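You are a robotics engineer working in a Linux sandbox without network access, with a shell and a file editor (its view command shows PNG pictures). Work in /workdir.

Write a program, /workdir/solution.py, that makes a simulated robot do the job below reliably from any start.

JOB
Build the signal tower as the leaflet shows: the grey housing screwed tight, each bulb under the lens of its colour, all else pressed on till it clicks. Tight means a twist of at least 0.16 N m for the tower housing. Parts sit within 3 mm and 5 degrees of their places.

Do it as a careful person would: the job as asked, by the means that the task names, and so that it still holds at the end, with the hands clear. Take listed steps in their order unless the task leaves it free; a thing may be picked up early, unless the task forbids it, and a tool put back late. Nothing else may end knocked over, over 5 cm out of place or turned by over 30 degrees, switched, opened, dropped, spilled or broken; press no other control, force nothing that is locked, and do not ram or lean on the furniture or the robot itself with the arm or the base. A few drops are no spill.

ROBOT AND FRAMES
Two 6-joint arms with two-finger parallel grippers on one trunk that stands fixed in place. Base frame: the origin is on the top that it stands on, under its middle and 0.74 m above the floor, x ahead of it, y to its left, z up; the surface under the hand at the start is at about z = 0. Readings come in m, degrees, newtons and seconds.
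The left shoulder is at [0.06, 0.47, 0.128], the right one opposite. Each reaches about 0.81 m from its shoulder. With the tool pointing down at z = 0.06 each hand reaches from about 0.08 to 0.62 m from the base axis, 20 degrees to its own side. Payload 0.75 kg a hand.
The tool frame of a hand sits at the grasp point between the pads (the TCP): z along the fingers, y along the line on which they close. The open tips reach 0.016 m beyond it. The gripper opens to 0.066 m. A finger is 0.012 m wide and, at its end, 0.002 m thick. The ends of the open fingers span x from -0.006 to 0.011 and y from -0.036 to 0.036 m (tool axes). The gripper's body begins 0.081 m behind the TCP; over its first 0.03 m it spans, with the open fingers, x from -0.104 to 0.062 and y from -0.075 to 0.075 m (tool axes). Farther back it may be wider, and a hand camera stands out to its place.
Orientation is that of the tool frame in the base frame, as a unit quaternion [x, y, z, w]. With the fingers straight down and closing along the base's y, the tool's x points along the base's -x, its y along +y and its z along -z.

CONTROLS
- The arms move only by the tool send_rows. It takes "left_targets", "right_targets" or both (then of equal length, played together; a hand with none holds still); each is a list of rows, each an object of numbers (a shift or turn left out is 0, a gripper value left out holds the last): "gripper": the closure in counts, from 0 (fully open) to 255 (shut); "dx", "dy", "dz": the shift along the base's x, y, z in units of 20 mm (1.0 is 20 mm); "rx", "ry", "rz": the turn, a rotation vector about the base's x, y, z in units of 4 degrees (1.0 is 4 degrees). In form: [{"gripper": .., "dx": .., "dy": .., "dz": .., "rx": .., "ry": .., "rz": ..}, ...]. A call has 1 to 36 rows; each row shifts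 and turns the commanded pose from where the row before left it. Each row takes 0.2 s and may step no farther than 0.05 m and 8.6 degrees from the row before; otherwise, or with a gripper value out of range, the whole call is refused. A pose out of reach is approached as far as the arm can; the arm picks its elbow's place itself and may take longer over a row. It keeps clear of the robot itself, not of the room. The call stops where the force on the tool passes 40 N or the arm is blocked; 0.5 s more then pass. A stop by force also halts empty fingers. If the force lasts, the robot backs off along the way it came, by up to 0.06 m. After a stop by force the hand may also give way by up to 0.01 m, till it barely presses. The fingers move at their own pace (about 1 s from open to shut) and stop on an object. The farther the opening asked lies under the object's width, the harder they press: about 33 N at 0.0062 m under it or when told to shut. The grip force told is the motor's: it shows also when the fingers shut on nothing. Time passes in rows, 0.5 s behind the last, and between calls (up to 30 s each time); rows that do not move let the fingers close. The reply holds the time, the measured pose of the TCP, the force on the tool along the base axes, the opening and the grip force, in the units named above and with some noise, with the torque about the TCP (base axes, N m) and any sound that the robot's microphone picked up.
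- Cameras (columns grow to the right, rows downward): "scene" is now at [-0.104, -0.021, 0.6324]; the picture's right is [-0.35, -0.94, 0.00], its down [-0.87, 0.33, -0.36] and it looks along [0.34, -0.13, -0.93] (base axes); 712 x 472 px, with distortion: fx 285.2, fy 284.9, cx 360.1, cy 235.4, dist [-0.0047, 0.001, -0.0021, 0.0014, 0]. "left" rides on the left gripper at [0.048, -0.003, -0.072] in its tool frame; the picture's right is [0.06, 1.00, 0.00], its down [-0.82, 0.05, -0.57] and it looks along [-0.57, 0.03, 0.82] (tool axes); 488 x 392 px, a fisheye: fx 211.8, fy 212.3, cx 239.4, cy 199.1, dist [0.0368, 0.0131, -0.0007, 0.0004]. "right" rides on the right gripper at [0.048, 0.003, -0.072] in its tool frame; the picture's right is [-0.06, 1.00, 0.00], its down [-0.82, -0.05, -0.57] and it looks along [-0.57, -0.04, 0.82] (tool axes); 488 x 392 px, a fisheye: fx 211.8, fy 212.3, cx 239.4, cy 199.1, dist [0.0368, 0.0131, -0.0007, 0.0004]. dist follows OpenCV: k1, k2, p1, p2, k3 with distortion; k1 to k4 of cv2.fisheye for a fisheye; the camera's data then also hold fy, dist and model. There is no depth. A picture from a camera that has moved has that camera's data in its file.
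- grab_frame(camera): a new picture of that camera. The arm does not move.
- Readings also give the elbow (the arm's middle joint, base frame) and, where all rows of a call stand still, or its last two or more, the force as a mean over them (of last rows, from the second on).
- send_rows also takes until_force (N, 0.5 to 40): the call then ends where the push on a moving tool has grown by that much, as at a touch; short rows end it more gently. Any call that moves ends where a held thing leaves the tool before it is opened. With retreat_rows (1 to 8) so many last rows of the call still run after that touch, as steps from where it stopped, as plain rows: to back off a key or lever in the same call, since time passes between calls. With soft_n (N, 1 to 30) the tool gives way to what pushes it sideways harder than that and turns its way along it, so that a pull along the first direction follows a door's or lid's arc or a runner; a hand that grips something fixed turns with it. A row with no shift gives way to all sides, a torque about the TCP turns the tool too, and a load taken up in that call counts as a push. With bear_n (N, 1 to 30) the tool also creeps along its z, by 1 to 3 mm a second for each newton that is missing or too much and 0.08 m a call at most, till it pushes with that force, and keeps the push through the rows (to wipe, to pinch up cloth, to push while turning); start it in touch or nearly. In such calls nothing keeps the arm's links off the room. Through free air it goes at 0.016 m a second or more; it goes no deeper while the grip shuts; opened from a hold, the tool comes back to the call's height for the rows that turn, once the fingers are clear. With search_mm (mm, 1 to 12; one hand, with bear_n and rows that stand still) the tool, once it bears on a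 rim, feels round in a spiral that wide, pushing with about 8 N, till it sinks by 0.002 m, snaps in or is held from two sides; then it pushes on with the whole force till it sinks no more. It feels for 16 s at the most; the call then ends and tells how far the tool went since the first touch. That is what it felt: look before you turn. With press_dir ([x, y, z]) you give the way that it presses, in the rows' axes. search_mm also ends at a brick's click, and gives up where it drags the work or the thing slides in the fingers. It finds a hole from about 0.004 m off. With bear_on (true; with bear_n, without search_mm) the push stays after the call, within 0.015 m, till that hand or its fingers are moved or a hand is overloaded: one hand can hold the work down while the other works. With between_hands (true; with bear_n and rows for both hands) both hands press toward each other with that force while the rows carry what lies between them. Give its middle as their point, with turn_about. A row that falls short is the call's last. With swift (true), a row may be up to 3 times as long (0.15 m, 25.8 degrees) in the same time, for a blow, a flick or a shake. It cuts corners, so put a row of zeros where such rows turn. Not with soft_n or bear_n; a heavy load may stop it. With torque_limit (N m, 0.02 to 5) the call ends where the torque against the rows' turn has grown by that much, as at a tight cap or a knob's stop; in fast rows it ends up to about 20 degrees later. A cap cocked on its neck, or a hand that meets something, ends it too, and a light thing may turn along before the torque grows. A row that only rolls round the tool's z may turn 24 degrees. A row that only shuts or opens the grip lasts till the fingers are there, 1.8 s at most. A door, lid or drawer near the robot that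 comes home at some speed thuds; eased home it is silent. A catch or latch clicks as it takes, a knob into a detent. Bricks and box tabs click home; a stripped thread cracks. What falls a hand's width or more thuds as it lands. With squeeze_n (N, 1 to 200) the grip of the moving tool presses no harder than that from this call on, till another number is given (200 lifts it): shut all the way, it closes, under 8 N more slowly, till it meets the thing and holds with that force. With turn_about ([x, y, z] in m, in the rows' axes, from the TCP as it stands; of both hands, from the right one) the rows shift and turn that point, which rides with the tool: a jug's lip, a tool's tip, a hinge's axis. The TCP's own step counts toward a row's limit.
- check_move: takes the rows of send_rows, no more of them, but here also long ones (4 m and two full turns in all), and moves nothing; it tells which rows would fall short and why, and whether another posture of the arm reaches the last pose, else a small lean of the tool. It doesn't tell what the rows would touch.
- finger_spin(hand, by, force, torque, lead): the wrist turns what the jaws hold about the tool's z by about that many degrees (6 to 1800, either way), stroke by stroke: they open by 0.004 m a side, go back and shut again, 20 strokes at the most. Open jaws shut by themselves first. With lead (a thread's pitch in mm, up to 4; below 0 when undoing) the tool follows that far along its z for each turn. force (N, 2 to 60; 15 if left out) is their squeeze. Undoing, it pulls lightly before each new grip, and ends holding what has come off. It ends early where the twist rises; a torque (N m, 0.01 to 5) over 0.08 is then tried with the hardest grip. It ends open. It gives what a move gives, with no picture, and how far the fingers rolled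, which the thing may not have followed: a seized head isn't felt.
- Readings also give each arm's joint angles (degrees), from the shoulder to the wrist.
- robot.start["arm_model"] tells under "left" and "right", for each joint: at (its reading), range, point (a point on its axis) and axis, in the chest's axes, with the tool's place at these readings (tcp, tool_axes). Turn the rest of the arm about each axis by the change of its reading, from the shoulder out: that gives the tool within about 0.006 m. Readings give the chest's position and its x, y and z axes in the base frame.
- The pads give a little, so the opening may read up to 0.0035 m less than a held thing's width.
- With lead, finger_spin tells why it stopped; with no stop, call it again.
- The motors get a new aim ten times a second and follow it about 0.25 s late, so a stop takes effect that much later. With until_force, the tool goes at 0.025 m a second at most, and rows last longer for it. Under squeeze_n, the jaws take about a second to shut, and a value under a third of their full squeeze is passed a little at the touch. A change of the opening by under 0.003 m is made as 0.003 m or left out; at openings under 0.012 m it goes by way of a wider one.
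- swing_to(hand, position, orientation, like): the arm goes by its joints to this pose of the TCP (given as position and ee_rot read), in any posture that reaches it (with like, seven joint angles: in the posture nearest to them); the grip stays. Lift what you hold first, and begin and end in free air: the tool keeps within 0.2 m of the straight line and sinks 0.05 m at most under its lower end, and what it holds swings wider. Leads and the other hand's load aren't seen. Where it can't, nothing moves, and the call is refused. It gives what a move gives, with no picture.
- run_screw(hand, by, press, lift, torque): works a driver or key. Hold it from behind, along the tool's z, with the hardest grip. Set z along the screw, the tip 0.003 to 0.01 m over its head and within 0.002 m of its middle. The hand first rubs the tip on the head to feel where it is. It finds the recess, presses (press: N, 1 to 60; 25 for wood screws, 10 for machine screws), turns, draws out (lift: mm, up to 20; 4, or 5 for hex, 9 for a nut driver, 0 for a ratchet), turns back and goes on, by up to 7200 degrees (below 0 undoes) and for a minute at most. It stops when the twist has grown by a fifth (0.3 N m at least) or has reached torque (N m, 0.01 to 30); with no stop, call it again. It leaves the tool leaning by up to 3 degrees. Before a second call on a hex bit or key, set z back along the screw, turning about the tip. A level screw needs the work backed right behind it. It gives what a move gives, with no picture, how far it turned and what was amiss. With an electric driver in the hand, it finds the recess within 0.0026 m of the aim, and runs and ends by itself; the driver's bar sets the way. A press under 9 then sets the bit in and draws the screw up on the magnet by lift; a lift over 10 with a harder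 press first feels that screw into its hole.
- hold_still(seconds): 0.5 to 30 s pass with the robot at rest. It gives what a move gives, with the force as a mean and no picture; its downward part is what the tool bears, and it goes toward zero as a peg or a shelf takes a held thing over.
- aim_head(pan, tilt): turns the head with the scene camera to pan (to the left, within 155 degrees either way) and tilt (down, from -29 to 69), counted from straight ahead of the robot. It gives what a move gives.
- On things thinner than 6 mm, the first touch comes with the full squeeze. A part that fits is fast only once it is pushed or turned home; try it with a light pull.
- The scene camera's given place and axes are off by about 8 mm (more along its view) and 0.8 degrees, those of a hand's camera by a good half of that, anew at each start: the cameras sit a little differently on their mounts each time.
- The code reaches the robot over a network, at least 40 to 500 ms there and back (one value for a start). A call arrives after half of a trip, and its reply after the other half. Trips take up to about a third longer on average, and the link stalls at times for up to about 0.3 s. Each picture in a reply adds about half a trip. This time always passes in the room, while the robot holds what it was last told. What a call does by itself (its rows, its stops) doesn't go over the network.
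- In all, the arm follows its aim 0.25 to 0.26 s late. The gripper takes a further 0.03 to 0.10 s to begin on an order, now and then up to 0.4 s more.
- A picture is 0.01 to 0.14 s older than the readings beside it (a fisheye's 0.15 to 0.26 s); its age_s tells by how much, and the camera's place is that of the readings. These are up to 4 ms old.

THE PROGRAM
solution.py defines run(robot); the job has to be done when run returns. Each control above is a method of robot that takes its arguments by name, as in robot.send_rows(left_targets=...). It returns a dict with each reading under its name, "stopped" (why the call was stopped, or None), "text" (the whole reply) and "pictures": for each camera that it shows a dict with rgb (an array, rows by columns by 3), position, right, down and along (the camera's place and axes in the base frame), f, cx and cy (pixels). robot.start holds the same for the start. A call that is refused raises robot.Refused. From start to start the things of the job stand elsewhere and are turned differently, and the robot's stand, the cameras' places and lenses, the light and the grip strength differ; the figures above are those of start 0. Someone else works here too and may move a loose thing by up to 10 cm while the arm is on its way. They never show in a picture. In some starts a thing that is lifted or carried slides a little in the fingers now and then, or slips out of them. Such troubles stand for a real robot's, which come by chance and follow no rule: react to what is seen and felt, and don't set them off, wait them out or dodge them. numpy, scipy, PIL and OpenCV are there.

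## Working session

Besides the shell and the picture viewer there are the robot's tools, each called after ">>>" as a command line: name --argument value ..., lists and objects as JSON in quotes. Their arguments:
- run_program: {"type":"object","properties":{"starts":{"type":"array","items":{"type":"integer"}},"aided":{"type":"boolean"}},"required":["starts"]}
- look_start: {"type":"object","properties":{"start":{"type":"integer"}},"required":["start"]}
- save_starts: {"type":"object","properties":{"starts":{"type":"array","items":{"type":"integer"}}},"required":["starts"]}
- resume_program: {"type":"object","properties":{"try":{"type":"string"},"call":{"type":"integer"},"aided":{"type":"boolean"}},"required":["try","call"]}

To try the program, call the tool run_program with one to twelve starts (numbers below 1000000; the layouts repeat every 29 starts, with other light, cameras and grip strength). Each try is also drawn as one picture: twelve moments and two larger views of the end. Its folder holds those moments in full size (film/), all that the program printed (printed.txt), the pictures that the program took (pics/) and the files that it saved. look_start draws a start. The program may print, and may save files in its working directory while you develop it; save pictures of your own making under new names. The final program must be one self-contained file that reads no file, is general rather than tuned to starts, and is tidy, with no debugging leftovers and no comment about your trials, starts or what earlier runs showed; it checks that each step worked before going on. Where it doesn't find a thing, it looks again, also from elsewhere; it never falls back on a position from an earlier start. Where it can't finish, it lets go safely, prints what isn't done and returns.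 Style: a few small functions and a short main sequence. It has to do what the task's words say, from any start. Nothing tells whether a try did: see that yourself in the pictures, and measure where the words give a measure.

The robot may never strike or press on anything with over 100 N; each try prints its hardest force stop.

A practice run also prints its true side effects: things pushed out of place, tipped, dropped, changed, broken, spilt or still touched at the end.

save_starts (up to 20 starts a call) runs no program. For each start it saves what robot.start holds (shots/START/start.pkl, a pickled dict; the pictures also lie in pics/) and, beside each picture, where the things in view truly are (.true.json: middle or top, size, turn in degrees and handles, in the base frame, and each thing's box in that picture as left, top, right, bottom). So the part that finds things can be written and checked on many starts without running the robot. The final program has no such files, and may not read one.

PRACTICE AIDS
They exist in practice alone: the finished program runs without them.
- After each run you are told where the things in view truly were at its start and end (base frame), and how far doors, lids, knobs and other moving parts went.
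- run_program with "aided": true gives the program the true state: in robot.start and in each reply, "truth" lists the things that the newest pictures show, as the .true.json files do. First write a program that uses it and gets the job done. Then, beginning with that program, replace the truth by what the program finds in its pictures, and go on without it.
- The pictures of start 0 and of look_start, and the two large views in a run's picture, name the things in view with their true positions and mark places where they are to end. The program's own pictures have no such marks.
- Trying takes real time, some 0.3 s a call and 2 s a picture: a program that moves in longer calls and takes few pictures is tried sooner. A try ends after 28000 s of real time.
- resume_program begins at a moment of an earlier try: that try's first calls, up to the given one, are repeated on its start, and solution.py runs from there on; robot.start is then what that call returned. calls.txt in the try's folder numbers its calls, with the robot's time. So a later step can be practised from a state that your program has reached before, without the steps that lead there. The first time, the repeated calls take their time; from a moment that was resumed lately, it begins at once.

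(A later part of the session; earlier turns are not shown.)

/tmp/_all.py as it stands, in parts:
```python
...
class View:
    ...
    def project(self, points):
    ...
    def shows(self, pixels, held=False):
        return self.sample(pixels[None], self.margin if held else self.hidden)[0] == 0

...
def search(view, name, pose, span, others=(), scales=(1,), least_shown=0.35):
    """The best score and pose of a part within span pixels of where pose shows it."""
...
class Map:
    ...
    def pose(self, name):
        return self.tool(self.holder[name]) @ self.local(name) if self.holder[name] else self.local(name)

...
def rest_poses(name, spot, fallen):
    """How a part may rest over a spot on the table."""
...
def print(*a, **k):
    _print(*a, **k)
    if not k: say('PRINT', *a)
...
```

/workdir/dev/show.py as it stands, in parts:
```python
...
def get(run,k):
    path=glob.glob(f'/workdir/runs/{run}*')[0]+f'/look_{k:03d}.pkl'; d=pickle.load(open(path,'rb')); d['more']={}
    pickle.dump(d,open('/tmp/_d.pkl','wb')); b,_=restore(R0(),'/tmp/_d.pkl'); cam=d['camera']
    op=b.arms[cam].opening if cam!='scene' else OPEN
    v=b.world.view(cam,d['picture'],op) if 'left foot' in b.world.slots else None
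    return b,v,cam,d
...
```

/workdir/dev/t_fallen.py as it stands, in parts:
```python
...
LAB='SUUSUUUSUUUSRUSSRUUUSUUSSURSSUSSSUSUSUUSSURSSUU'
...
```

```bash
cd /workdir && cat src/h_*.py src/i_*.py
```

```text
# ---------------------------------------------------------------- the robot at its bench

# The height of each part's foot in the finished tower, in the order of the leaflet.
SEATS = {"housing": 0.022, "green bulb": 0.06, "green lens": 0.062, "yellow bulb": 0.1,
         "yellow lens": 0.102, "red bulb": 0.14, "red lens": 0.142, "buzzer": 0.182, "cover": 0.208}
SEARCH_ORDER = ["green lens", "yellow lens", "red lens", "housing", "buzzer", "cover", "base",
                "green bulb", "yellow bulb", "red bulb"]
SEARCH_SPOTS = [(0.08, 0.17), (0.3, 0.1), (0.3, 0.3), (0.35, 0.5)]
PARK = np.array([0, -25, 110, 0, 95, 0]) * DEG


class Bench:
    """The two arms, the cameras, and what they have found out about the table."""

    def __init__(self, robot):
        self.robot, self.world = Listener(robot), Map(robot.start)
        self.arms = {hand: Arm(self.robot, self.world, hand) for hand in SHOULDERS}
        self.tower, self.block, self.pan = ["base"], [], None
        self.lost_at, self.taken_from = {name: [] for name in SHAPES}, {}
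        self.view = self.world.view("scene", robot.start["pictures"]["scene"])
        self.leaflet = find_leaflet(self.view)

    def other(self, arm):
        return next(other for other in self.arms.values() if other is not arm)

    def nearest_arm(self, name):
        return min(self.arms.values(), key=lambda arm: apart(SHOULDERS[arm.hand], self.world.pose(name).p))

    def held_by(self, arm):
        return [name for name, holder in self.world.holder.items() if holder == arm.hand]

    def posts(self, arm, *but):
        """All that this arm has to keep clear of, with the other arm parked."""
        posts = robot_posts() + self.block + (leaflet_posts(self.leaflet) if self.leaflet else [])
        posts += [part_post(name, pose) for name, pose in self.world.parts(*but, *self.held_by(arm))]
        posts += [[*poses[-1].p[:2], 0.13, 0, 0.05] for name, poses in self.lost_at.items()
                  if poses and name not in self.world.holder]
        centres, radii = arm_balls(self.other(arm).hand, PARK)
        return np.array(posts + [[x, y, r, z - r, z + r] for (x, y, z), r in zip(centres[0], radii)])

    def go(self, arm, goal, opening=None):
        load = [[*middle_of(name, self.world.local(name)), 1.1 * radius_of(name) + 0.005]
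                for name in self.held_by(arm)]
        corners = route(arm.hand, arm.angles, goal, self.posts(arm), max(arm.opening, opening or 0), load)
        if corners is None:
            raise Trouble(f"there is no clear way for the {arm.hand} arm")
        arm.follow([np.linspace(a, b, 40) for a, b in zip(corners, corners[1:])], opening)

    def park(self, *arms):
        for arm in arms:
            if abs(arm.angles - PARK).max() > 8 * DEG:
                self.go(arm, PARK)

    def travel(self, arm, tool, opening=None):
        self.park(self.other(arm))
        self.go(arm, angles_for(arm.hand, tool), opening)

    def look(self, arm=None):
        """Takes a picture with a hand's or the head's camera; gives how well each part matches."""
        camera = arm.hand if arm else "scene"
        picture = self.robot.grab_frame(camera=camera)["pictures"][camera]
        self.view = self.world.view(camera, picture, arm.opening if arm else OPEN)
        for name in self.held_by(arm) if arm else []:
            self.world.follow_slip(self.view, name)
        return self.world.observe(camera, self.view, bool(arm) and arm.opening > OPEN - 0.0005)

    def look_from_head(self, pan=0):
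        if pan != self.pan:
            self.robot.aim_head(pan=pan, tilt=65)
        self.pan = pan
        return self.look()

    def looks_from_hand(self, arm, target, count):
        """Looks at a place from several sides, one after the other."""
        for tool in viewpoints(arm.hand, target, self.posts(arm), count):
            self.travel(arm, tool, OPEN)
            yield self.look(arm)

    def lose(self, name):
        self.lost_at[name].append(self.world.pose(name))
        self.world.forget(name)

    def pick_out(self, names, around=None):
        """Hunts for parts in the newest picture and puts them on the map; gives those not found."""
        missing = []
        for name in names:
            score, pose = hunt(self.view, name, self.world.parts(name), self.leaflet, self.lost_at[name], around)
            if score > 0.6:
                turnable = name == "base" or abs(pose.axis[2]) < 0.7
                self.world.put(name, pose, flat_spread(0.03, 0.3 * turnable))
            else:
                missing.append(name)
        if len(missing) < len(names):
            self.world.observe(self.view.camera, self.view)
        return missing

    def place_block(self):
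        posts, whole = find_block(self.view)
        if whole or not self.block:
            self.block = posts

    def find_with_head(self, names):
        self.park(*self.arms.values())
        for pan in (0, 50, -50):
            if names:
                self.look_from_head(pan)
                names = self.pick_out(names)
            if pan == 0 and not self.block:
                self.leaflet = find_leaflet(self.view) or self.leaflet
                self.place_block()
        return names

    def find_with_hands(self, names):
        for arm in self.arms.values():
            for x, y in SEARCH_SPOTS:
                spot = np.array([x, np.copysign(y, SHOULDERS[arm.hand][1]), 0.05])
                for _ in self.looks_from_hand(arm, spot, 1) if names else ():
                    names = self.pick_out(names)
        if names:
            raise Trouble(f"the {names[0]} is nowhere to be seen")

    def survey(self):
        """Finds all parts and calibrates both arms on them."""
        for hand in self.arms:
            self.world.find_mount(hand, self.robot.start["pictures"][hand])
        missing = self.find_with_head(SEARCH_ORDER)
        self.find_with_hands([name for name in missing if name == "base"])
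        missing = [name for name in missing if name != "base"]
        for arm in self.arms.values():
            places = np.array([pose.p for _, pose in self.world.parts()])
            own = places[np.argsort(apart(places.T, SHOULDERS[arm.hand]))[:5]]
            for target in (own.mean(0), self.world.pose("base").p):
                for _ in self.looks_from_hand(arm, target, 2):
                    missing = self.pick_out(missing)
        self.find_with_hands(missing)

    def notice_moves(self):
        """Loose parts that the head's camera should show but doesn't have been moved."""
        seen = self.look_from_head()
        for name, pose in self.world.parts(*self.tower, *seen):
            if outline(self.view, name, pose, self.world.parts(name))[1] > 0.7:
                self.pick_out([name], around=pose.p)
        self.place_block()

    def seat(self, name):
        return Pose([*self.world.pose("base").p[:2], SEATS[name]])

    def open_catches(self):
        """Every part of the tower but the base and the housing has a catch."""
        return len(self.tower[2:]) - self.robot.catches[-1]

    def plan(self, name, failed):
        arms = self.arms.items()
        plan = plan_move(name, self.world.pose(name), self.seat(name),
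                         {hand: self.posts(arm, name) for hand, arm in arms},
                         {hand: self.posts(arm, name, *self.tower) for hand, arm in arms},
                         {hand: arm.angles for hand, arm in arms}, failed)
        if plan.hand is None:
            self.lose(name)
            raise Trouble(f"no hand can get at the {name}")
        return plan


# ---------------------------------------------------------------- handling the parts

GRASP_SPREAD = [0.7 * MM, 0.3 * MM, 0.7 * MM, 0.7 * DEG, 0.8 * DEG, 0.7 * DEG]
# How far over its seat a part meets the rim of what it goes into.
RIMS = {"housing": 0.008, "bulb": 0.0065, "lens": 0.0045, "buzzer": 0.0045, "cover": 0.004}
OFFSETS = np.array([[0, 0, 0], [0, 0, 0], [1.3, 0, 0], [-0.7, 1.1, 0], [-0.7, -1.1, 0]]) * MM
PRESSES, FIRM_PRESSES = (8, 14, 20, 26, 32, 38), (8, 14, 20, 26, 44)
THREAD, PITCH = 0.007, 0.00175
SNUG, TIGHT = 0.25, 0.45


def spot(bench, arm, name, spread):
    """Looks at a loose part, which has to be about where it was, and the same way up.

    From close by, in the hand's shadow, faint edges will do."""
    world = bench.world
    from_above = spread > 0.002
    spread = flat_spread(spread, 30 * spread * (abs(world.pose(name).axis[2]) < 0.7))
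    world.loosen(name, spread)
    seen = bench.look(arm)
    if from_above and bench.lost_at[name] and not is_bulb(name):
        score, pose = search(bench.view, name, turned_over(name, world.pose(name)), 12, world.parts(name))
        if score > max(0.6, seen.get(name, 0) + 0.08):
            world.put(name, on_table(bench.view, name, pose), spread)
            raise Moved(f"the {name} is the other way round")
    if name not in seen and (from_above or search(bench.view, name, world.pose(name), 3)[0] < 0.2):
        bench.lose(name)
        raise Moved(f"the {name} is not where it was")


def between_pads(name, held):
    """Closing jaws centre a part and square it to their faces."""
    axis = unit(held.axis * ([0, 1, 0] if is_end_on(held) else [1, 0, 1]))
    middle = middle_of(name, held) * [1, 0, 1]
    return Pose(middle - axis * height_of(name) / 2, turn(np.cross(held.axis, axis)) @ held.R)


def check_hold(bench, arm, name):
    """Sees how the part sits in the fingers now."""
    if not arm.holds(name) or name not in bench.look(arm):
        raise Trouble(f"the {name} is not in the fingers as it should be")


def fetch(bench, name, plan):
    arm, world = bench.arms[plan.hand], bench.world
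    grasp = world.pose(name).inv @ plan.take
    bench.travel(arm, plan.take.moved(UP * HOVER), plan.opening)
    for height, spread, within in ((0.028, 0.005, 0.003), (0, 0.001, 0.001)):
        spot(bench, arm, name, spread)
        take = off_table(world.pose(name) @ grasp, arm.opening)
        if apart(arm.tool.p, take.p) > 0.015:
            raise Moved(f"the {name} is not where it was")
        arm.settle(take.moved(UP * height), within)
    spot(bench, arm, name, 0.0003)
    held = between_pads(name, arm.tool.inv @ world.pose(name))
    arm.grip(0)
    bench.taken_from[name] = world.pose(name), take
    world.put(name, held, np.zeros(6), arm.hand)
    world.loosen(name, GRASP_SPREAD, GRIP)
    arm.rise(HOVER)
    check_hold(bench, arm, name)


def tool_for(bench, name, place, like):
    """The tool pose, turned about like another, that puts the held part at place."""
    held = bench.world.local(name)
    axis = like.R @ held.axis
    R = turn(unit(np.cross(axis, place.axis)) * np.arccos(min(1, axis @ place.axis))) @ like.R
    return Pose(place.p - R @ held.p, R)


def set_down(bench, arm, name, place, like):
    """Puts the held part on the table."""
    opening = opening_for(name, is_end_on(bench.world.local(name)))
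    bench.travel(arm, like.moved(UP * HOVER))
    for height, within in ((0.012, 0.003), (0.001, 0.0015)):
        bench.look(arm)
        arm.settle(off_table(tool_for(bench, name, place, like), opening).moved(UP * height), within)
    arm.grip(opening)
    bench.world.put(name, place, flat_spread(0.003, 0.1 * is_bulb(name)))
    arm.rise(HOVER)
    spot(bench, arm, name, 0.003)


def line_up(bench, name, plan, from_afar=True, offset=0.0):
    """Lowers the held part into its seat, through the middle of the rim and ending upright."""
    def over_seat(shift):
        return tool_for(bench, name, bench.seat(name), plan.leave).moved(shift)

    def poise():
        arm.settle(arm.swung_up(over_seat(UP * end + offset), rim - end + 0.007), 0.003)

    arm, rim, end = bench.arms[plan.hand], RIMS[kind_of(name)], (THREAD - 0.0025) * (name == "housing")
    if from_afar:
        aside = look_shift(name, plan.leave.R, plan.slant)
        bench.travel(arm, over_seat(aside + UP * RUN_IN))
        arm.move(over_seat(aside))
        check_hold(bench, arm, name)
        arm.move(over_seat(UP * lift_over_seat(name)))
    poise()
    check_hold(bench, arm, name)
    poise()
    for _ in range(7):
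        if not arm.nudge(bench.world.pose(name).p, bench.seat(name).p + UP * rim + offset):
            break
    bench.robot.listen()
    arm.press(0, bench.world.pose(name).p[2] - SEATS[name] - end)


def snaps_in(bench, arm, name, attempt):
    """Presses the held part harder and harder, and eases off; gives whether it has snapped in.

    After a pop, a snap may be that of the sprung catch, so the pressing goes on."""
    def on_rim():
        return bench.world.pose(name).p[2] > SEATS[name] + RIMS[kind_of(name)] - 0.0005

    for force in FIRM_PRESSES if attempt % 2 else PRESSES:
        if bench.robot.gained or on_rim() and force > PRESSES[1 + attempt // 2] or arm.press(force):
            break
    arm.ease_off()
    return bench.robot.gained or bench.robot.snapped and not on_rim()


def press_home(bench, name, plan):
    """Presses the held part on and lets go; one that stays on the rim is tried a little aside."""
    arm = bench.arms[plan.hand]
    for attempt, offset in enumerate(OFFSETS):
        line_up(bench, name, plan, attempt == 0, offset)
        if snaps_in(bench, arm, name, attempt):
            arm.grip(opening_for(name))
            return
        arm.rise(0.01)
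    raise Trouble(f"the {name} does not snap in")


def twist_of(arm):
    return arm.reading("torque")[2]


def tighten(arm):
    """Turns on in small steps with the full grip; gives whether the housing came tight."""
    arm.grip(0)
    for _ in range(10):
        arm.roll(4 * DEG)
        if twist_of(arm) > TIGHT:
            return True
    return False


def regrip(arm, seated, roll, height):
    """Opens the hand and turns it back to a roll of the last joint, at a height over the seat."""
    arm.roll(roll - arm.angles[5], [{"gripper": 0}])
    goal = angles_for(arm.hand, seated.moved(UP * height))
    arm.move(chain(arm.hand, np.r_[goal[:5], roll])[0])


def screw_on(bench, name, plan):
    """Runs the housing down its thread, stroke by stroke, and tightens it."""
    arm = bench.arms[plan.hand]
    line_up(bench, name, plan)
    held = bench.world.local(name)
    if np.hypot(*held.p[:2]) > 0.0035 or np.hypot(*held.axis[:2]) > 3 * DEG:
        raise Trouble("the housing has slid out of line with the hand")
    seated = bench.seat(name) @ grip_pose(name, 0).inv
    sector = screw_sector(arm.hand, seated, bench.posts(arm, *bench.tower))
    first, last = (arm.roll_limit(end[5]) for end in sector)
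    if last - first < 40 * DEG:
        raise Trouble("there is no room to turn the housing")
    turns_made, tight = 0, False
    while not tight and turns_made < 1.5 * THREAD / PITCH:
        before = arm.angles[5]
        arm.grip(0, 14)
        if not arm.holds(name):
            raise Trouble("the housing has come off the base")
        snug = arm.roll(last - before, torque_limit=SNUG) or twist_of(arm) > SNUG
        turns_made += (arm.angles[5] - before) / (2 * np.pi)
        height = max(0, THREAD - PITCH * (turns_made + (last - first) / (2 * np.pi)))
        regrip(arm, seated, max(first, arm.angles[5] - 45 * DEG) if snug else first, height)
        tight = snug and tighten(arm)
    if tight and turns_made > 0.5 * THREAD / PITCH:
        arm.grip(OPEN)
        return
    for _ in range(int((turns_made + 0.5) * 2 * np.pi / (last - first)) + 1):
        regrip(arm, seated, last, THREAD / 2)
        arm.grip(0)
        arm.roll(first - last)
    raise Trouble("the housing does not take the thread")


def sits_on_tower(bench, arm, name):
    """Looks whether the part is on top of the tower, from elsewhere too if need be."""
    bench.world.put_on_base(name, SEATS[name])
    for seen in itertools.chain([bench.look(arm)], bench.looks_from_hand(arm, bench.seat(name).p, 3)):
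        if seen.get(name, 0) > 0.55:
            return True
    bench.lose(name)
    return False


def leave_on_tower(bench, arm, name):
    """A part counts as fitted if it shows in its place, or if every catch was heard to shut."""
    bench.world.put_on_base(name, SEATS[name])
    bench.tower.append(name)
    arm.rise(0.06)
    if sits_on_tower(bench, arm, name) and bench.world.pose(name).p[2] < SEATS[name] + 0.005:
        return
    if name == "housing" or bench.open_catches() > 0:
        bench.tower.remove(name)
        raise Trouble(f"the {name} does not sit in its place")
    bench.world.put_on_base(name, SEATS[name])


def back_off(bench, arm):
    """After a mishap: lifts the hand clear, and puts what it still holds back where it came from."""
    over_tower = apart(arm.tool.p, bench.seat("cover").p) < 0.03
    if any(map(arm.holds, bench.held_by(arm))):
        arm.grip(0)
    dropped = [name for name in bench.held_by(arm) if not arm.holds(name)]
    for name in dropped:
        bench.lose(name)
    if arm.tool.p[2] < 0.11 + SEATS.get(bench.tower[-1], 0) * over_tower:
        arm.rise(0.06, OPEN if dropped else None)
    for name in bench.held_by(arm):
        set_down(bench, arm, name, *bench.taken_from[name])
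    if dropped and over_tower:
        sits_on_tower(bench, arm, dropped[0])


def prepare(bench, name, failed):
    """Frees the hands, makes sure of where things are, and plans the part's next move."""
    for arm in bench.arms.values():
        if bench.held_by(arm):
            back_off(bench, arm)
    if name not in bench.world.holder:
        bench.find_with_hands(bench.find_with_head([name]))
    bench.notice_moves()
    return bench.plan(name, failed)


def carry_out(bench, name, plan):
    """Moves a part to the tower, or to a better place on the table."""
    arm = bench.arms[plan.hand]
    fetch(bench, name, plan)
    if plan.stage:
        set_down(bench, arm, name, plan.stage, plan.leave)
    else:
        (screw_on if name == "housing" else press_home)(bench, name, plan)
        leave_on_tower(bench, arm, name)


def recover(bench, trouble):
    print(f"Mishap: {trouble}.")
    for arm in bench.arms.values():
        with suppress(Trouble):
            back_off(bench, arm)


def add_part(bench, name):
    """Gets one part onto the tower, starting over after each mishap."""
    failed = Counter()
    for _ in range(12):
        plan = None
        try:
            plan = prepare(bench, name, failed)
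            carry_out(bench, name, plan)
            failed.clear()
        except Trouble as trouble:
            if plan:
                failed[plan.hand, plan.slant] += 0.3 if isinstance(trouble, Moved) else 1
            recover(bench, trouble)
        if name in bench.tower:
            return
    raise Trouble(f"the {name} could not be fitted")


def press_again(bench, name, forces):
    """Takes hold of a part in the tower, from the side if others are on it, and presses it down."""
    def place():
        return Pose([*bench.world.pose(name).p[:2], SEATS[name]])

    covered = name != bench.tower[-1]
    choices = [(option.cost + 5 * (covered and abs(slant) < 45), option.tool, arm) for arm in bench.arms.values()
               for slant, option in options(arm.hand, name, place(), bench.posts(arm, name), side_stations).items()]
    if not choices:
        raise Trouble(f"no hand can get at the {name}")
    _, tool, arm = min(choices, key=lambda choice: choice[0])
    grasp, (_, near, far) = place().inv @ tool, side_stations(name, tool.R, 0)
    bench.travel(arm, tool.moved(far), opening_for(name))
    for shift, within in ((near, 0.002), (0, 0.001), (0, 0.0006)):
        bench.look(arm)
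        arm.settle((place() @ grasp).moved(shift), within)
    bench.robot.listen()
    arm.grip(0)
    for force in forces:
        if bench.robot.gained or arm.press(force):
            break
    arm.ease_off()
    arm.grip(opening_for(name))
    arm.move(arm.tool.moved(far))


def shut_catches(bench):
    """A side load may spring a catch lower down; only a push on its own part shuts it for sure."""
    names = [name for name in bench.tower[2:] if not is_bulb(name) or name == bench.tower[-1]]
    for forces, name in itertools.product((PRESSES[:4], FIRM_PRESSES), names):
        if bench.open_catches() > 0:
            print(f"A catch is open: pressing the {name} again.")
            try:
                press_again(bench, name, forces)
            except Trouble as trouble:
                recover(bench, trouble)


def check_tower(bench):
    """With the hands clear, the lenses and the cover have to show in their places, all latched."""
    bench.park(*bench.arms.values())
    seen = bench.look_from_head()
    for name in ("green lens", "yellow lens", "red lens", "cover"):
        if name not in seen and not sits_on_tower(bench, bench.nearest_arm(name), name):
            raise Trouble(f"the {name} has left its place")
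    if bench.open_catches() > 0:
        raise Trouble("a catch of the tower does not stay shut")


def let_go(bench, arm):
    """Puts a part that is still held back where it came from, or else down right under the hand."""
    with suppress(Trouble):
        if bench.held_by(arm):
            back_off(bench, arm)
    for name in bench.held_by(arm):
        arm.feel_down(arm.tool.p[2], 20)
        arm.grip(OPEN)
        bench.world.put(name, bench.world.pose(name), np.zeros(6))
        arm.rise(HOVER)


def clear_hands(bench):
    for arm in bench.arms.values():
        with suppress(Trouble, bench.robot.Refused):
            let_go(bench, arm)
            bench.park(arm)


def run(robot):
    bench = Bench(robot)
    try:
        bench.survey()
        for name in SEATS:
            add_part(bench, name)
            shut_catches(bench)
        check_tower(bench)
        print("The signal tower is built.")
    except (Trouble, robot.Refused) as trouble:
        missing = ", ".join(name for name in SEATS if name not in bench.tower)
        print(f"Not finished: {trouble}. Parts still to be fitted: {missing or 'none'}.")
    clear_hands(bench)
```

```bash
cd /workdir && cat dev/tail.py dev/t_scatter.py dev/t_fallen.py dev/fallen.py dev/show.py dev/v_hands.py
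```

```text
# ================================================================ DEV TAIL
import pickle, os, time, sys, traceback
np.set_printoptions(precision=1, suppress=True, linewidth=200)
_out = None
def say(*a):
    global _out
    _out = _out or open('out.txt', 'w')
    print(*a, file=_out, flush=True)
def tname(n): return 'tower ' + n if n in ('housing', 'buzzer', 'cover') else n
def freeze(o):
    if isinstance(o, Pose): return ('__P', o.p.copy(), o.R.copy())
    if isinstance(o, Leaflet): return ('__L', *o)
    if isinstance(o, Plan): return ('__N', *map(freeze, o))
    if isinstance(o, dict): return {k: freeze(v) for k, v in o.items() if k not in ('robot', 'view', 'world', 'arms', 'pictures')}
    if isinstance(o, np.ndarray): return o.copy()
    if isinstance(o, list): return [freeze(x) for x in o]
    if type(o) is tuple: return ('__T', *map(freeze, o))
    return o
def thaw(o):
    if isinstance(o, tuple) and o and isinstance(o[0], str):
        if o[0] == '__P': return Pose(*o[1:])
        if o[0] == '__T': return tuple(map(thaw, o[1:]))
        if o[0] == '__L': return Leaflet(*o[1:])
        if o[0] == '__N': return Plan(*map(thaw, o[1:]))
    if isinstance(o, dict): return {k: thaw(v) for k, v in o.items()}
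    if isinstance(o, list): return [thaw(x) for x in o]
    return o
class Spy:
    def __init__(s, robot):
        s.r, s.start, s.Refused, s.n, s.t, s.truth = robot, robot.start, robot.Refused, 0, 0, {}
    def __getattr__(s, name):
        def call(**kw):
            r = getattr(s.r, name)(**kw); s.n += 1; s.t = r.get('time_s', s.t); s.last = r
            if r.get('truth'):
                tr = r['truth']; tr = tr['things'] if isinstance(tr, dict) else tr
                s.truth = {t['name']: t for t in tr}
            extra = [l[:90] for l in r['text'].splitlines() if any(w in l.lower() for w in ('sound', 'click', 'thud', 'crack', 'heard', 'micro', 'felt', 'search', 'first touch', 'out of reach'))]
            if name == 'send_rows':
                h = 'left' if 'left_targets' in kw else 'right'
                opt = {k: v for k, v in kw.items() if 'targets' not in k and v != 200}
                say(f"  #{s.n} t{s.t:.0f} {h[0]} {len(kw[h + '_targets'])}r {sys._getframe(4).f_code.co_name}<{sys._getframe(6).f_code.co_name}", opt or '', 'F', np.array(r[h + '_wrist_force']), 'Tz %.2f' % r[h + '_torque'][2], 'w %.1f' % (r[h + '_gripper_width'] * 1e3), (r['stopped'] or '')[:110], *extra)
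            elif extra: say('  #', s.n, name, *extra)
            return r
        return call
for _k in ('n', 't', 'truth', 'last'): setattr(Listener, _k, property(lambda s, k=_k: getattr(s.robot, k)))
def state_of(b):
    return dict(bench=freeze(vars(b)), world=freeze(vars(b.world)), arms={h: freeze(vars(a)) for h, a in b.arms.items()}, n=b.robot.n, catches=list(b.robot.catches))
def checkpoint(b, tag, **more):
    pickle.dump(dict(state_of(b), more=freeze(more)), open(f'ck_{tag}.pkl'.replace(' ', '_'), 'wb'))
    say(f'== checkpoint {tag} call {b.robot.n} t {b.robot.t:.0f} real {time.time() - _t0:.0f}')
def restore(robot, path):
    d = thaw(pickle.load(open(path, 'rb')))
    b = Bench.__new__(Bench); vars(b).update(d['bench']); robot.n = d['n']; b.robot = robot = Listener(robot); robot.catches = d.get('catches', [0])
    b.world = Map.__new__(Map); vars(b.world).update(d['world']); b.arms = {}
    for h, v in d['arms'].items():
        a = b.arms[h] = Arm.__new__(Arm); vars(a).update(v); a.robot, a.world = robot, b.world
    for a in b.arms.values(): a.strained = getattr(a, 'strained', False)
    return b, d['more']
_look = Bench.look
def look(self, arm=None):
    before = state_of(self); c0 = time.process_time()
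    seen = _look(self, arm); w = self.world; cam = arm.hand if arm else 'scene'
    pickle.dump(dict(before, camera=cam, picture=self.robot.last['pictures'][cam], after=freeze(vars(w)), truth=self.robot.truth), open(f'look_{self.robot.n:03d}.pkl', 'wb'))
    def short(n): return ''.join(x[0] for x in n.split()) if ' ' in n else n[:3]
    def err(n):
        t = self.robot.truth.get(tname(n))
        if not t or n not in w.holder or not (w.holder[n] or n == FOCUS[0] or n == self.tower[-1]): return ''
        p = w.pose(n); return str((middle_of(n, p) - t['centre']) * 1e3) + 'tilt %.1f/%.1f' % (np.arccos(min(1, p.axis[2])) / DEG, t.get('tilt', -1))
    say(f"  #{self.robot.n} LOOK {cam} {time.process_time() - c0:.1f}s", *(f'{short(n)}:{s:.2f}{err(n)}' for n, s in seen.items()),
        *(f'| held {short(n)} {(w.local(n) @ (UP * GRIP_HEIGHTS[kind_of(n)])) * 1e3} sl {np.arctan2(w.local(n).axis[0], -w.local(n).axis[2]) / DEG:.1f} y {w.local(n).axis[1] / DEG:.1f} slip {np.linalg.norm(thaw(before)["world"]["rest"][n].p + thaw(before)["world"]["state"][w.slots[n]][:3] - w.local(n).p) * 1e3:.1f}' for n in (self.held_by(arm) if arm else [])))
    return seen
Bench.look = look
MOVES = []
_send = Arm.send
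def send(self, rows, **k):
    q0, cmd = self.world.angles[self.hand].copy(), angles_for(self.hand, self.command)
    r = _send(self, rows, **k)
    MOVES.append(dict(n=self.robot.n, who=sys._getframe(1).f_code.co_name, hand=self.hand, q0=q0, cmd=cmd, q=self.world.angles[self.hand].copy(), err=self.world.joint_error(self.hand), F=self.reading('wrist_force'), T=self.reading('torque'), stopped=r, rows=len(rows), w=self.opening, pulse=getattr(self, '_pulse', None)))
    self._pulse = None
    pickle.dump(MOVES, open('moves.pkl', 'wb'))
    return r
Arm.send = send
_along = Arm.aims_along
def aims_along(self, paths, stride):
    aims, way = _along(self, paths, stride); self._pulse = (self.world.reading_for(self.hand, chain(self.hand, aims[-1])[0]), way, self.world.reading_for(self.hand, chain(self.hand, paths[-1][-1])[0]))
    return aims, way
Arm.aims_along = aims_along
_follow = Arm.follow
def follow(self, paths, *a, **k):
    try: _follow(self, paths, *a, **k)
    finally:
        g = paths[-1][-1]; m = chain(self.hand, g)[0].step_to(self.tool)
        say('      miss', m[:3] * 1e3, 'dq', np.round((self.angles - g) / DEG * 100).astype(int), 'q', np.round(g / DEG).astype(int), 'sync', SYNC.pop() if SYNC else '')
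Arm.follow = follow
_plan = Bench.plan
def plan(self, name, failed):
    FOCUS[0] = name; c0 = time.process_time(); p = _plan(self, name, failed)
    say(f'PLAN {name} at', self.world.pose(name).p * 1e3, p.hand, p.slant, 'cost %.1f' % p.cost, p.stage and p.stage.p * 1e3, f'{time.process_time() - c0:.1f}s'); return p
Bench.plan = plan
FOCUS = [None]; _t0 = time.time()
def show_map(b):
    for h in b.arms: say(h, 'joint err', b.world.joint_error(h) / DEG, 'mount', b.world.state[b.world.slots[h]][:3] * 1e3, 'foot', b.world.state[b.world.slots[h + ' foot']] * 1e3, 'flange', b.world.state[b.world.slots[h + ' flange']][:3] * 1e3)
    say('base', b.world.pose('base').p * 1e3, 'leaflet', b.leaflet and b.leaflet.middle * 1e3)

SYNC = []
_learn = Arm.learn_lag
def learn_lag(self, *a):
    c = self.command; _learn(self, *a); d = c.step_to(self.command)
    if np.linalg.norm(d[:3]) > 0.0007 or np.linalg.norm(d[3:]) > 0.3 * DEG: SYNC.append(np.r_[d[:3] * 1e3, d[3:] / DEG])
Arm.learn_lag = learn_lag
SEATED = [None]
_line_up = line_up
def line_up(bench, name, plan, *a, **k):
    SEATED[0] = bench, name, plan; return _line_up(bench, name, plan, *a, **k)
def where(arm):
    if not SEATED[0] or SEATED[0][1] not in SEATED[0][0].held_by(arm): return str(arm.tool @ GRIP * 1e3)
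    b, name, plan = SEATED[0]
    if name not in b.held_by(arm): return ''
    p = b.world.pose(name); return f'{(p.p - b.seat(name).p) * 1e3} tilt {p.axis[:2] / DEG}'
_press, _nudge = Arm.press, Arm.nudge
def press(self, force, depth=0.0):
    if depth > 0 and SEATED[0] and SEATED[0][0].held_by(self): checkpoint(SEATED[0][0], SEATED[0][1] + ' over', plan=SEATED[0][2])
    q = self.angles; r = _press(self, force, depth); say('      at', where(self), 'press', force, 'dq', np.round((self.angles - q) / DEG * 100).astype(int)); return r
def nudge(self, point, target):
    q = self.angles; m = jacobian(self.hand, q, point)[:3, 1]; e = target - point; e = e - m * e[2] / m[2]
    r = _nudge(self, point, target); say('      nudge miss was', -e[:2] * 1e3, 'dq', np.round((self.angles - q) / DEG * 100).astype(int) if r else 'none'); return r
Arm.press, Arm.nudge = press, nudge
_add = add_part
def add_part(bench, name):
    checkpoint(bench, name); _add(bench, name)
_print = print
def print(*a, **k):
    _print(*a, **k)
    if not k: say('PRINT', *a)
_run = run
def resume(robot, path, name):
    b, more = restore(Spy(robot), path); names = list(SEATS)
    try:
        for n in names[names.index(name):]: add_part(b, n); shut_catches(b)
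        check_tower(b); print('built')
    except Trouble as e: print('Stopped', e)
    clear_hands(b)
def run(robot):
    try: _run(Spy(robot))
    except Exception: say(traceback.format_exc()); raise
    say('END real %.0f' % (time.time() - _t0))

def true_pose(bench, name):
    t = bench.robot.truth.get(tname(name))
    if not t: return None
    c = np.array(t['centre']) + OFF[0]; tilt = t.get('tilt', 0)
    return standing(c) if tilt < 40 else turned_over(name, standing(c)) if tilt > 140 else lying(name, c, (t['yaw'] + 90) * DEG)
OFF = [np.zeros(3)]
def spill(bench, name, rng, tilts=(90, 100, 113)):
    """practice only: lets a part fall, tilted"""
    pose = bench.world.pose(name)
    posts = {h: bench.posts(a, name) for h, a in bench.arms.items()}
    takes = {h: grasps(h, name, pose, posts[h], a.angles, {}) for h, a in bench.arms.items()}
    spots = free_spots(posts['left'])
    for _ in range(60):
        spot_ = spots[rng.integers(min(len(spots), 14))]
        R = turn(UP * rng.uniform(0, 6.28)) @ turn([0, rng.choice(tilts) * DEG, 0])
        stage = Pose([spot_[0], spot_[1], 0.03 + rng.uniform(0.005, 0.04)] - R[:, 2] * height_of(name) / 2, R)
        plan = best_pair(takes, {h: options(h, name, stage, posts[h]) for h in posts}, stage)
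        if plan.cost < 4: break
    else: return False
    arm = bench.arms[plan.hand]
    fetch(bench, name, plan)
    bench.travel(arm, plan.leave.moved(UP * HOVER)); arm.move(plan.leave); arm.grip(OPEN)
    bench.lose(name); arm.rise(HOVER)
    return True
def _run(robot):
    bench = Bench(robot); bench.survey(); bench.park(*bench.arms.values()); bench.look_from_head()
    OFF[0] = np.median([middle_of(n, p) - bench.robot.truth[tname(n)]['centre'] for n, p in bench.world.parts() if tname(n) in bench.robot.truth], axis=0) * [1, 1, 0]
    rng = np.random.default_rng(int(abs(bench.world.pose('housing').p[0]) * 1e6))
    lens = SIGNALS[rng.integers(3)] + ' lens'
    for name in ['housing', 'cover', 'buzzer', lens]:
        try:
            bench.notice_moves()
            if not spill(bench, name, rng): continue
            bench.park(*bench.arms.values()); bench.look_from_head(); pose = true_pose(bench, name)
            t = bench.robot.truth.get(tname(name)); print('DATA', name, bench.robot.n, t and (t['centre'], t.get('tilt')))
            if pose is None: continue
            arm = min(bench.arms.values(), key=lambda arm: apart(SHOULDERS[arm.hand], pose.p))
            bench.world.put(name, pose, flat_spread(0.003, 0.05))
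            for tool in viewpoints(arm.hand, middle_of(name, pose), bench.posts(arm), 2):
                bench.travel(arm, tool, OPEN); bench.world.forget(name); bench.look(arm); bench.world.put(name, pose, flat_spread(0.003, 0.05))
            plan = bench.plan(name, {}); arm = bench.arms[plan.hand]
            bench.travel(arm, plan.take.moved(UP * HOVER), plan.opening)
            for h in (0.03, HOVER):
                bench.world.forget(name); bench.look(arm); bench.world.put(name, pose, flat_spread(0.003, 0.05)); arm.move(plan.take.moved(UP * h))
        except Trouble as trouble:
            recover(bench, trouble)
    clear_hands(bench)
import sys; A=sys.argv; sys.argv=['x']; sys.path.insert(0,'/workdir/dev')
from show import *
D=pickle.load(open('dev/fallen.pkl','rb'))
LAB='SUUSUUUSUUUSRUSSRUUUSUUSSURSSUSSSUSUSUUSSURSSUU'
def kind(p): return 'R' if p.axis[2]>.7 else 'U' if p.axis[2]<-.7 else 'S'
def state(i):
    """map with the earlier spilled parts forgotten"""
    e=D[i]; b,v,cam,d=get(e['run'],e['k']); w=b.world
    seen=w.observe(cam,v)
    for f in D:
        if f['run']==e['run'] and f['k']<e['k'] and f['name'] not in seen: w.forget(f['name'])
    b.view=v; return e,b,v
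if __name__=='__main__':
    ims=[]; 
    for i in range(len(D)):
        e,b,v=state(i); w=b.world; n=e['name']; t0=time.time()
        sc,p=hunt(v,n,w.parts(n),b.leaflet,b.lost_at[n])
        x,y=e['px']; im=draw(v,[outline(v,n,p)[0]] if p else [],sc=3.2,box=(x-25,y-25,x+25,y+25))
        ok=p and apart(middle_of(n,p),e['place'])<.035
        cv2.putText(im,f"{i} {LAB[i]}>{kind(p) if ok else '-'} {sc:.2f} {time.time()-t0:.0f}s",(2,12),0,.45,(0,255,255) if ok and kind(p)==LAB[i] else (0,0,255),1); ims.append(im)
    mont(ims,8)
# locates each spilled part by the change in the head's picture; crops of head and hand views
import sys; A=sys.argv; sys.argv=['x']; sys.path.insert(0,'/workdir/dev')
from show import *
import re
D=[]
for f in sorted(glob.glob('runs/064*/out.txt')):
    run=f.split('/')[1]; L=open(f).read()
    looks=[(int(a),c) for a,c in re.findall(r'#(\d+) LOOK (\w+)',L)]
    data=[(n,int(k)) for n,k in re.findall(r'PRINT DATA ([a-z ]+) (\d+)',L)]
    prev=max(k for k,c in looks if c=='scene' and k<data[0][1])
    for i,(n,k) in enumerate(data):
        b,v,cam,d=get(run,k); b.world.observe(cam,v); b0,v0,_,_=get(run,prev)
        diff=np.linalg.norm(v.image-v0.image,axis=2)*(v.hidden==0)*(v0.hidden==0)
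        old=v.project(middle_of(n,b0.world.pose(n))); cv2.circle(diff,old.astype(int).tolist(),17,0,-1)
        diff[:, :90]=0; diff[:, -90:]=0
        y,x=np.unravel_index(cv2.GaussianBlur(diff,(0,0),5).argmax(),diff.shape)
        nxt=data[i+1][1] if i+1<len(data) else 999
        D.append(dict(run=run,name=n,k=k,prev=prev,px=(int(x),int(y)),hands=[j for j,c in looks if k<j<nxt and c!='scene'][:4],place=v.on_plane(np.array([x,y],float),0.018)[0]))
        prev=k
pickle.dump(D,open('dev/fallen.pkl','wb'))
ims=[]
for i,e in enumerate(D):
    b,v,cam,d=get(e['run'],e['k']); x,y=e['px']; im=draw(v,[],sc=3.2,box=(x-25,y-25,x+25,y+25)); cv2.putText(im,f"{i} {e['name']}",(2,12),0,.45,(0,255,255)); ims.append(im)
mont(ims,8)
import sys; sys.path.insert(0,'/workdir/dev'); from load import *; from mont import mont
import numpy as np,cv2
src=''.join(open(f).read() for f in sorted(glob.glob('/workdir/src/[a-z]_*.py')))+open('/workdir/dev/tail.py').read()
open('/tmp/_all.py','w').write(src); exec(compile(src,'/tmp/_all.py','exec'))
np.set_printoptions(precision=2)
class R0: n=0; start=None; Refused=None
def get(run,k):
    path=glob.glob(f'/workdir/runs/{run}*')[0]+f'/look_{k:03d}.pkl'; d=pickle.load(open(path,'rb')); d['more']={}
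    pickle.dump(d,open('/tmp/_d.pkl','wb')); b,_=restore(R0(),'/tmp/_d.pkl'); cam=d['camera']
    op=b.arms[cam].opening if cam!='scene' else OPEN
    v=b.world.view(cam,d['picture'],op) if 'left foot' in b.world.slots else None
    return b,v,cam,d
def pic(run,k,focus=None,size=420,redo=True):
    b,v,cam,d=get(run,k); w=b.world
    if redo: print(k,{n:round(float(s),2) for n,s in w.observe(cam,v).items()})
    E=[w.edges_of(cam,v,n) for n in (focus or w.holder) if n in w.holder]; E=[e for e in E if len(e.points)]
    im=draw(v,E,size=size) if focus and E else draw(v,E,sc=size/392)
    cv2.putText(im,str(k),(3,14),0,0.5,(0,255,255),1); return im
if __name__=='__main__':
    a=sys.argv; focus=a[3].split(',') if len(a)>3 and a[3] else None
    mont([pic(a[1],k,focus,int(a[5]) if len(a)>5 else 420) for k in eval(a[2])],int(a[4]) if len(a)>4 else 3)
import sys; sys.path.insert(0,'/workdir/dev')
from t_fallen import *
ims=[]
for i in eval(A[1]):
    e=D[i]
    for k in e['hands']:
        b,v,cam,d=get(e['run'],k); c=e['place']; u=v.project(c); dist=np.linalg.norm(c-v.pose.p)
        if dist<.3 and v.shows(u[None])[0]:
            r=.045*v.focal[0]/dist; im=draw(v,[],sc=90/r,box=(u[0]-r,u[1]-r,u[0]+r,u[1]+r)); cv2.putText(im,f"{i}{LAB[i]} {k} {dist*100:.0f}cm",(2,12),0,.45,(0,255,255)); ims.append(im)
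mont(ims[:48],8); print(len(ims))
```

```bash
cd /workdir && cat src/c_*.py | sed -n 1,60p; cat dev/load.py dev/mont.py; cp -r src dev/src_063
cat > dev/t_exam.py <<'E'
import sys; sys.path.insert(0,'/workdir/dev')
from t_fallen import *
tot=ok=0
for i,e in enumerate(D):
    n=e['name']; S=[]
    for k in e['hands']:
        b,v,cam,d=get(e['run'],k); c=e['place']; u=v.project(c); dist=np.linalg.norm(c-v.pose.p)
        if dist<.3 and v.shows(u[None])[0]:
            P=rest_poses(n,c,True); sc=np.array([search(v,n,p,min(30,.018*v.focal[0]/dist))[0] for p in P])
            S.append(f"{dist*100:.0f}cm R{sc[0]:.2f} U{sc[1]:.2f} S{sc[2:].max():.2f}@{sc[2:].argmax()*24}")
    if S: print(i,n,LAB[i],' | '.join(S))
E
python3 dev/t_exam.py
```

```text
# ---------------------------------------------------------------- the arms' build

SHOULDERS = {"left": np.array([0.06, 0.47, 0.128]), "right": np.array([0.06, -0.47, 0.128])}
JOINT_AXES = np.eye(3)[[2, 1, 1, 0, 1, 0]]
LINKS = np.array([[0, 0, 0], [60, 0, 300], [200, 0, 0], [100, 0, 0], [105, 0, 0], [95, 0, 0]]) * MM
TOOL_AXES = np.array([[0, 0, 1.0], [0, 1, 0], [-1, 0, 0]])
JOINT_LIMITS = np.array([[-120, -70, 24, -135, 18, -167], [120, 66, 150, 135, 119, 167]]) * DEG
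OPEN = 0.066
GRIP = np.array([3, 0, 11]) * MM

# Balls (x, y, z, radius; tool axes) that fill one finger, with y from its pad, and half the hand.
FINGER_BALLS = np.array([[3, 1, 11, 4], [2, 3, 0, 7], [0, 7, -14, 11], [0, 11, -31, 15],
                         [0, 16, -52, 21], [18, 20, -70, 17], [-18, 20, -70, 17]]) * MM
HAND_BALLS = np.array([[0, 52, -92, 23], [0, 20, -100, 30], [48, 0, -78, 16], [40, 0, -100, 22],
                       [-50, 0, -105, 22], [-83, 6, -103, 22], [0, 12, -135, 33],
                       [0, 0, -170, 36], [0, 0, -205, 42]]) * MM


def turns(vectors):
    flat = Rotation.from_rotvec(np.reshape(vectors, (-1, 3))).as_matrix()
    return flat.reshape(np.shape(vectors) + (3,))


def chain(hand, angles):
    """The tool's pose and each joint's axis and place, for one set of angles or for many."""
    steps = turns((angles - [0, 0, np.pi / 2, 0, 0, 0])[..., None] * JOINT_AXES)
    R, p = np.eye(3), SHOULDERS[hand] + 0 * angles[..., :3]
    axes, places = [], []
    for joint in range(6):
        R = R @ steps[..., joint, :, :]
        axes.append(R @ JOINT_AXES[joint])
        places.append(p)
        p = p + R @ LINKS[joint]
    return Pose(p, R @ TOOL_AXES), np.stack(axes, -2), np.stack(places, -2)


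def angles_for(hand, tool):
    """The joint angles for one tool pose or for many; out of reach, the arm is stretched."""
    x, y, z = np.moveaxis(tool.p - 0.2 * tool.R[..., 2] - SHOULDERS[hand], -1, 0)
    upper, fore, crank = np.hypot(0.06, 0.3), 0.3, np.arctan2(0.06, 0.3)
    bend = np.arccos(np.clip((x * x + y * y + z * z - upper ** 2 - fore ** 2) / (2 * upper * fore), -1, 1))
    waist = np.arctan2(y, x)
    lean = np.arctan2(np.hypot(x, y), z) - np.arctan2(fore * np.sin(bend), upper + fore * np.cos(bend))
    forearm = turns(waist[..., None] * UP) @ turns((lean + bend - np.pi / 2)[..., None] * [0, 1, 0])
    M = np.swapaxes(forearm, -1, -2) @ tool.R @ TOOL_AXES.T
    return np.stack([waist, lean - crank, bend + crank, np.arctan2(M[..., 1, 0], -M[..., 2, 0]),
                     np.arccos(np.clip(M[..., 0, 0], -1, 1)),
                     np.arctan2(M[..., 0, 1], M[..., 0, 2])], -1)


def jacobian(hand, angles, pivot):
    """The shift of pivot and the turn that each joint makes."""
    _, axes, places = chain(hand, angles)
    return np.c_[np.cross(axes, pivot - places), axes].T


def joint_room(angles):
    return np.minimum(angles - JOINT_LIMITS[0], JOINT_LIMITS[1] - angles).min(-1)
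import glob,sys,pickle,json
def load(pattern='[a-z]_*.py'):
    src=''.join(open(f).read() for f in sorted(glob.glob('/workdir/src/'+pattern)))
    open('/tmp/_all.py','w').write(src); g={}; exec(compile(src,'/tmp/_all.py','exec'),g); return g
def draw(view,edges_list,size=None,sc=2,box=None):
    import cv2,numpy as np
    im=(255*np.clip(view.image[:,:,::-1]*.62,0,1)**.8).astype('uint8')
    im[view.hidden>0]=im[view.hidden>0]//2+np.array([60,0,0],'uint8')
    if size:
        uv=np.vstack([e.pixels for e in edges_list]); c=(uv.max(0)+uv.min(0))/2; sc=size/((uv.max(0)-uv.min(0)).max()*1.25)
        M=np.array([[sc,0,size/2-c[0]*sc],[0,sc,size/2-c[1]*sc]]); out=(size,size)
    else:
        box=box or (0,0,im.shape[1],im.shape[0]); M=np.array([[sc,0,-box[0]*sc],[0,sc,-box[1]*sc]],float); out=(int((box[2]-box[0])*sc),int((box[3]-box[1])*sc))
    im=cv2.warpAffine(im,M,out,flags=cv2.INTER_CUBIC)
    for e in edges_list:
        for u in e.pixels@M[:,:2].T+M[:,2]: cv2.circle(im,(int(round(u[0])),int(round(u[1]))),1,(255,0,255),-1)
    return im
import pickle,cv2,numpy as np,sys
def mont(ims,cols,path='v/a.png',scale=1):
    h=max(i.shape[0] for i in ims); w=max(i.shape[1] for i in ims)
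    ims=[cv2.copyMakeBorder(i,0,h-i.shape[0],0,w-i.shape[1],cv2.BORDER_CONSTANT) for i in ims]
    while len(ims)%cols: ims.append(ims[0]*0)
    m=np.vstack([np.hstack(ims[i:i+cols]) for i in range(0,len(ims),cols)])
    cv2.imwrite(path,cv2.resize(m,None,fx=scale,fy=scale,interpolation=cv2.INTER_CUBIC if scale>1 else cv2.INTER_AREA))
if __name__=='__main__':
    L=pickle.load(open(sys.argv[1]+'/log.pkl','rb'))
    idx=eval(sys.argv[2]); cols=int(sys.argv[3]); sc=float(sys.argv[4]); crop=eval(sys.argv[5]) if len(sys.argv)>5 else None
    ims=[]
    for i in idx:
        if i>=len(L): break
        im=L[i]['pic']['rgb'][:,:,::-1].copy()
        if crop: im=im[crop[1]:crop[3],crop[0]:crop[2]].copy()
        im=cv2.resize(im,None,fx=sc,fy=sc,interpolation=cv2.INTER_CUBIC if sc>1 else cv2.INTER_AREA)
        cv2.putText(im,f"{i} {L[i]['tag']}",(3,14),0,0.45,(0,255,255),1); ims.append(im)
    mont(ims,cols)
0 housing S 24cm R0.18 U0.25 S0.64@192 | 23cm R0.28 U0.40 S0.71@192 | 18cm R0.14 U0.23 S0.72@192 | 14cm R0.16 U0.24 S0.62@192
1 cover U 23cm R0.72 U0.98 S0.69@336 | 22cm R0.66 U0.88 S0.87@0 | 13cm R0.78 U0.73 S0.62@168 | 11cm R0.62 U0.79 S0.68@72
2 buzzer U 25cm R0.72 U0.76 S0.54@216 | 23cm R0.92 U0.90 S0.85@144 | 14cm R0.84 U0.88 S0.49@0 | 10cm R0.63 U0.77 S0.45@192
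4 housing U 23cm R0.17 U0.22 S0.32@240 | 25cm R0.19 U0.23 S0.29@24
5 cover U 24cm R0.80 U0.95 S0.70@120 | 20cm R0.73 U0.93 S0.69@288 | 18cm R0.71 U0.90 S0.53@216
8 housing U 25cm R0.17 U0.21 S0.26@192 | 20cm R0.25 U0.27 S0.34@336 | 19cm R0.23 U0.32 S0.40@192 | 15cm R0.20 U0.32 S0.36@192
9 cover U 24cm R0.77 U0.99 S0.74@216 | 19cm R0.73 U1.00 S0.72@48 | 17cm R0.71 U1.00 S0.60@0 | 13cm R0.75 U0.99 S0.62@0
10 buzzer U 23cm R0.83 U0.81 S0.67@240 | 24cm R0.73 U0.74 S0.53@336 | 15cm R0.70 U0.77 S0.53@144 | 11cm R0.61 U0.75 S0.52@144
11 red lens S 25cm R0.24 U0.36 S0.78@120 | 25cm R0.23 U0.32 S0.76@120 | 17cm R0.19 U0.29 S0.66@120 | 12cm R0.21 U0.25 S0.55@216
12 housing R 24cm R0.76 U0.64 S0.44@72 | 24cm R0.85 U0.75 S0.37@0 | 18cm R0.58 U0.56 S0.35@168 | 13cm R0.37 U0.41 S0.40@168
13 cover U 23cm R0.76 U0.89 S0.62@216 | 23cm R0.70 U0.95 S0.75@120 | 13cm R0.72 U0.78 S0.62@312 | 10cm R0.63 U0.79 S0.60@48
15 red lens S 28cm R0.42 U0.50 S0.85@24 | 24cm R0.33 U0.39 S0.75@24
16 housing R 24cm R0.81 U0.77 S0.51@192 | 23cm R0.78 U0.64 S0.32@264 | 17cm R0.69 U0.58 S0.35@192 | 13cm R0.45 U0.45 S0.42@0
17 cover U 22cm R0.65 U1.00 S0.62@264 | 22cm R0.73 U0.67 S0.62@312 | 12cm R0.71 U0.64 S0.62@144 | 10cm R0.68 U0.61 S0.55@240
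19 red lens U 29cm R0.67 U0.87 S0.46@288 | 24cm R0.51 U0.82 S0.55@192
20 housing S 24cm R0.15 U0.18 S0.30@72 | 24cm R0.18 U0.22 S0.34@216 | 17cm R0.19 U0.23 S0.31@216 | 12cm R0.17 U0.19 S0.28@216
21 cover U 22cm R0.61 U0.97 S0.69@192 | 22cm R0.61 U0.98 S0.63@192 | 11cm R0.58 U1.00 S0.54@144 | 9cm R0.72 U0.93 S0.49@144
22 buzzer U 23cm R0.88 U0.85 S0.43@120 | 23cm R0.91 U0.90 S0.45@144 | 14cm R0.56 U0.64 S0.52@192 | 11cm R0.56 U0.60 S0.67@168
23 green lens S 24cm R0.11 U0.28 S0.88@72 | 23cm R0.33 U0.46 S0.84@72 | 15cm R0.13 U0.25 S0.62@72 | 11cm R0.14 U0.24 S0.52@72
24 housing S 25cm R0.15 U0.21 S0.35@24 | 25cm R0.15 U0.22 S0.44@216 | 19cm R0.17 U0.21 S0.39@168 | 14cm R0.18 U0.26 S0.46@168
25 cover U 22cm R0.65 U0.98 S0.69@0 | 22cm R0.75 U0.92 S0.80@72 | 13cm R0.75 U0.86 S0.64@144 | 10cm R0.68 U0.73 S0.56@240
26 buzzer R 24cm R0.92 U0.84 S0.57@240 | 25cm R0.98 U0.96 S0.89@168 | 18cm R0.88 U0.82 S0.76@120
28 housing S 23cm R0.15 U0.27 S0.61@264 | 22cm R0.28 U0.45 S0.65@96 | 17cm R0.19 U0.23 S0.52@264 | 12cm R0.18 U0.23 S0.32@168
29 cover U 21cm R0.79 U0.96 S0.76@336 | 22cm R0.63 U0.96 S0.75@288 | 11cm R0.55 U1.00 S0.70@192 | 9cm R0.57 U0.96 S0.59@288
30 buzzer S 23cm R0.46 U0.60 S0.62@72 | 23cm R0.52 U0.63 S0.71@264 | 16cm R0.48 U0.57 S0.68@264 | 12cm R0.44 U0.48 S0.56@264
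31 yellow lens S 24cm R0.22 U0.27 S0.71@264 | 24cm R0.21 U0.28 S0.74@264 | 14cm R0.14 U0.15 S0.62@264 | 11cm R0.17 U0.24 S0.52@264
32 housing S 25cm R0.18 U0.26 S0.57@96 | 25cm R0.18 U0.25 S0.55@0 | 18cm R0.29 U0.29 S0.57@0 | 13cm R0.31 U0.31 S0.44@96
33 cover U 23cm R0.44 U0.45 S0.51@336 | 23cm R0.23 U0.24 S0.39@0 | 12cm R0.41 U0.47 S0.43@24 | 9cm R0.22 U0.27 S0.41@96
35 red lens U 29cm R0.76 U0.97 S0.63@24 | 24cm R0.71 U0.85 S0.44@72 | 21cm R0.00 U0.00 S0.51@264
36 housing S 23cm R0.19 U0.25 S0.56@72 | 23cm R0.17 U0.25 S0.52@168 | 17cm R0.19 U0.24 S0.53@72 | 12cm R0.23 U0.26 S0.49@168
37 cover U 22cm R0.57 U0.99 S0.74@288 | 22cm R0.65 U0.91 S0.68@144 | 12cm R0.74 U0.87 S0.65@192 | 9cm R0.70 U0.78 S0.61@288
40 housing S 24cm R0.35 U0.42 S0.53@72 | 23cm R0.27 U0.30 S0.55@72 | 17cm R0.18 U0.23 S0.63@72 | 13cm R0.21 U0.22 S0.51@72
41 cover U 22cm R0.71 U0.79 S0.60@264 | 22cm R0.59 U0.97 S0.68@72 | 12cm R0.58 U0.84 S0.56@0 | 10cm R0.81 U0.77 S0.50@264
44 housing S 24cm R0.20 U0.23 S0.47@24 | 24cm R0.17 U0.20 S0.44@120 | 16cm R0.19 U0.20 S0.28@24 | 12cm R0.17 U0.21 S0.27@48
45 cover U 22cm R0.64 U0.96 S0.66@96 | 22cm R0.77 U0.98 S0.85@0 | 12cm R0.88 U0.76 S0.53@72 | 9cm R0.81 U0.62 S0.48@168
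46 buzzer U 24cm R0.84 U0.81 S0.52@288 | 25cm R0.94 U0.84 S0.56@288 | 18cm R0.76 U0.81 S0.52@264 | 13cm R0.57 U0.80 S0.40@264
```

```bash
cd /workdir && python3 dev/v_hands.py "[0,4,8,12,16,20,24,28,32,36,40,44]"
```

```text
46
```

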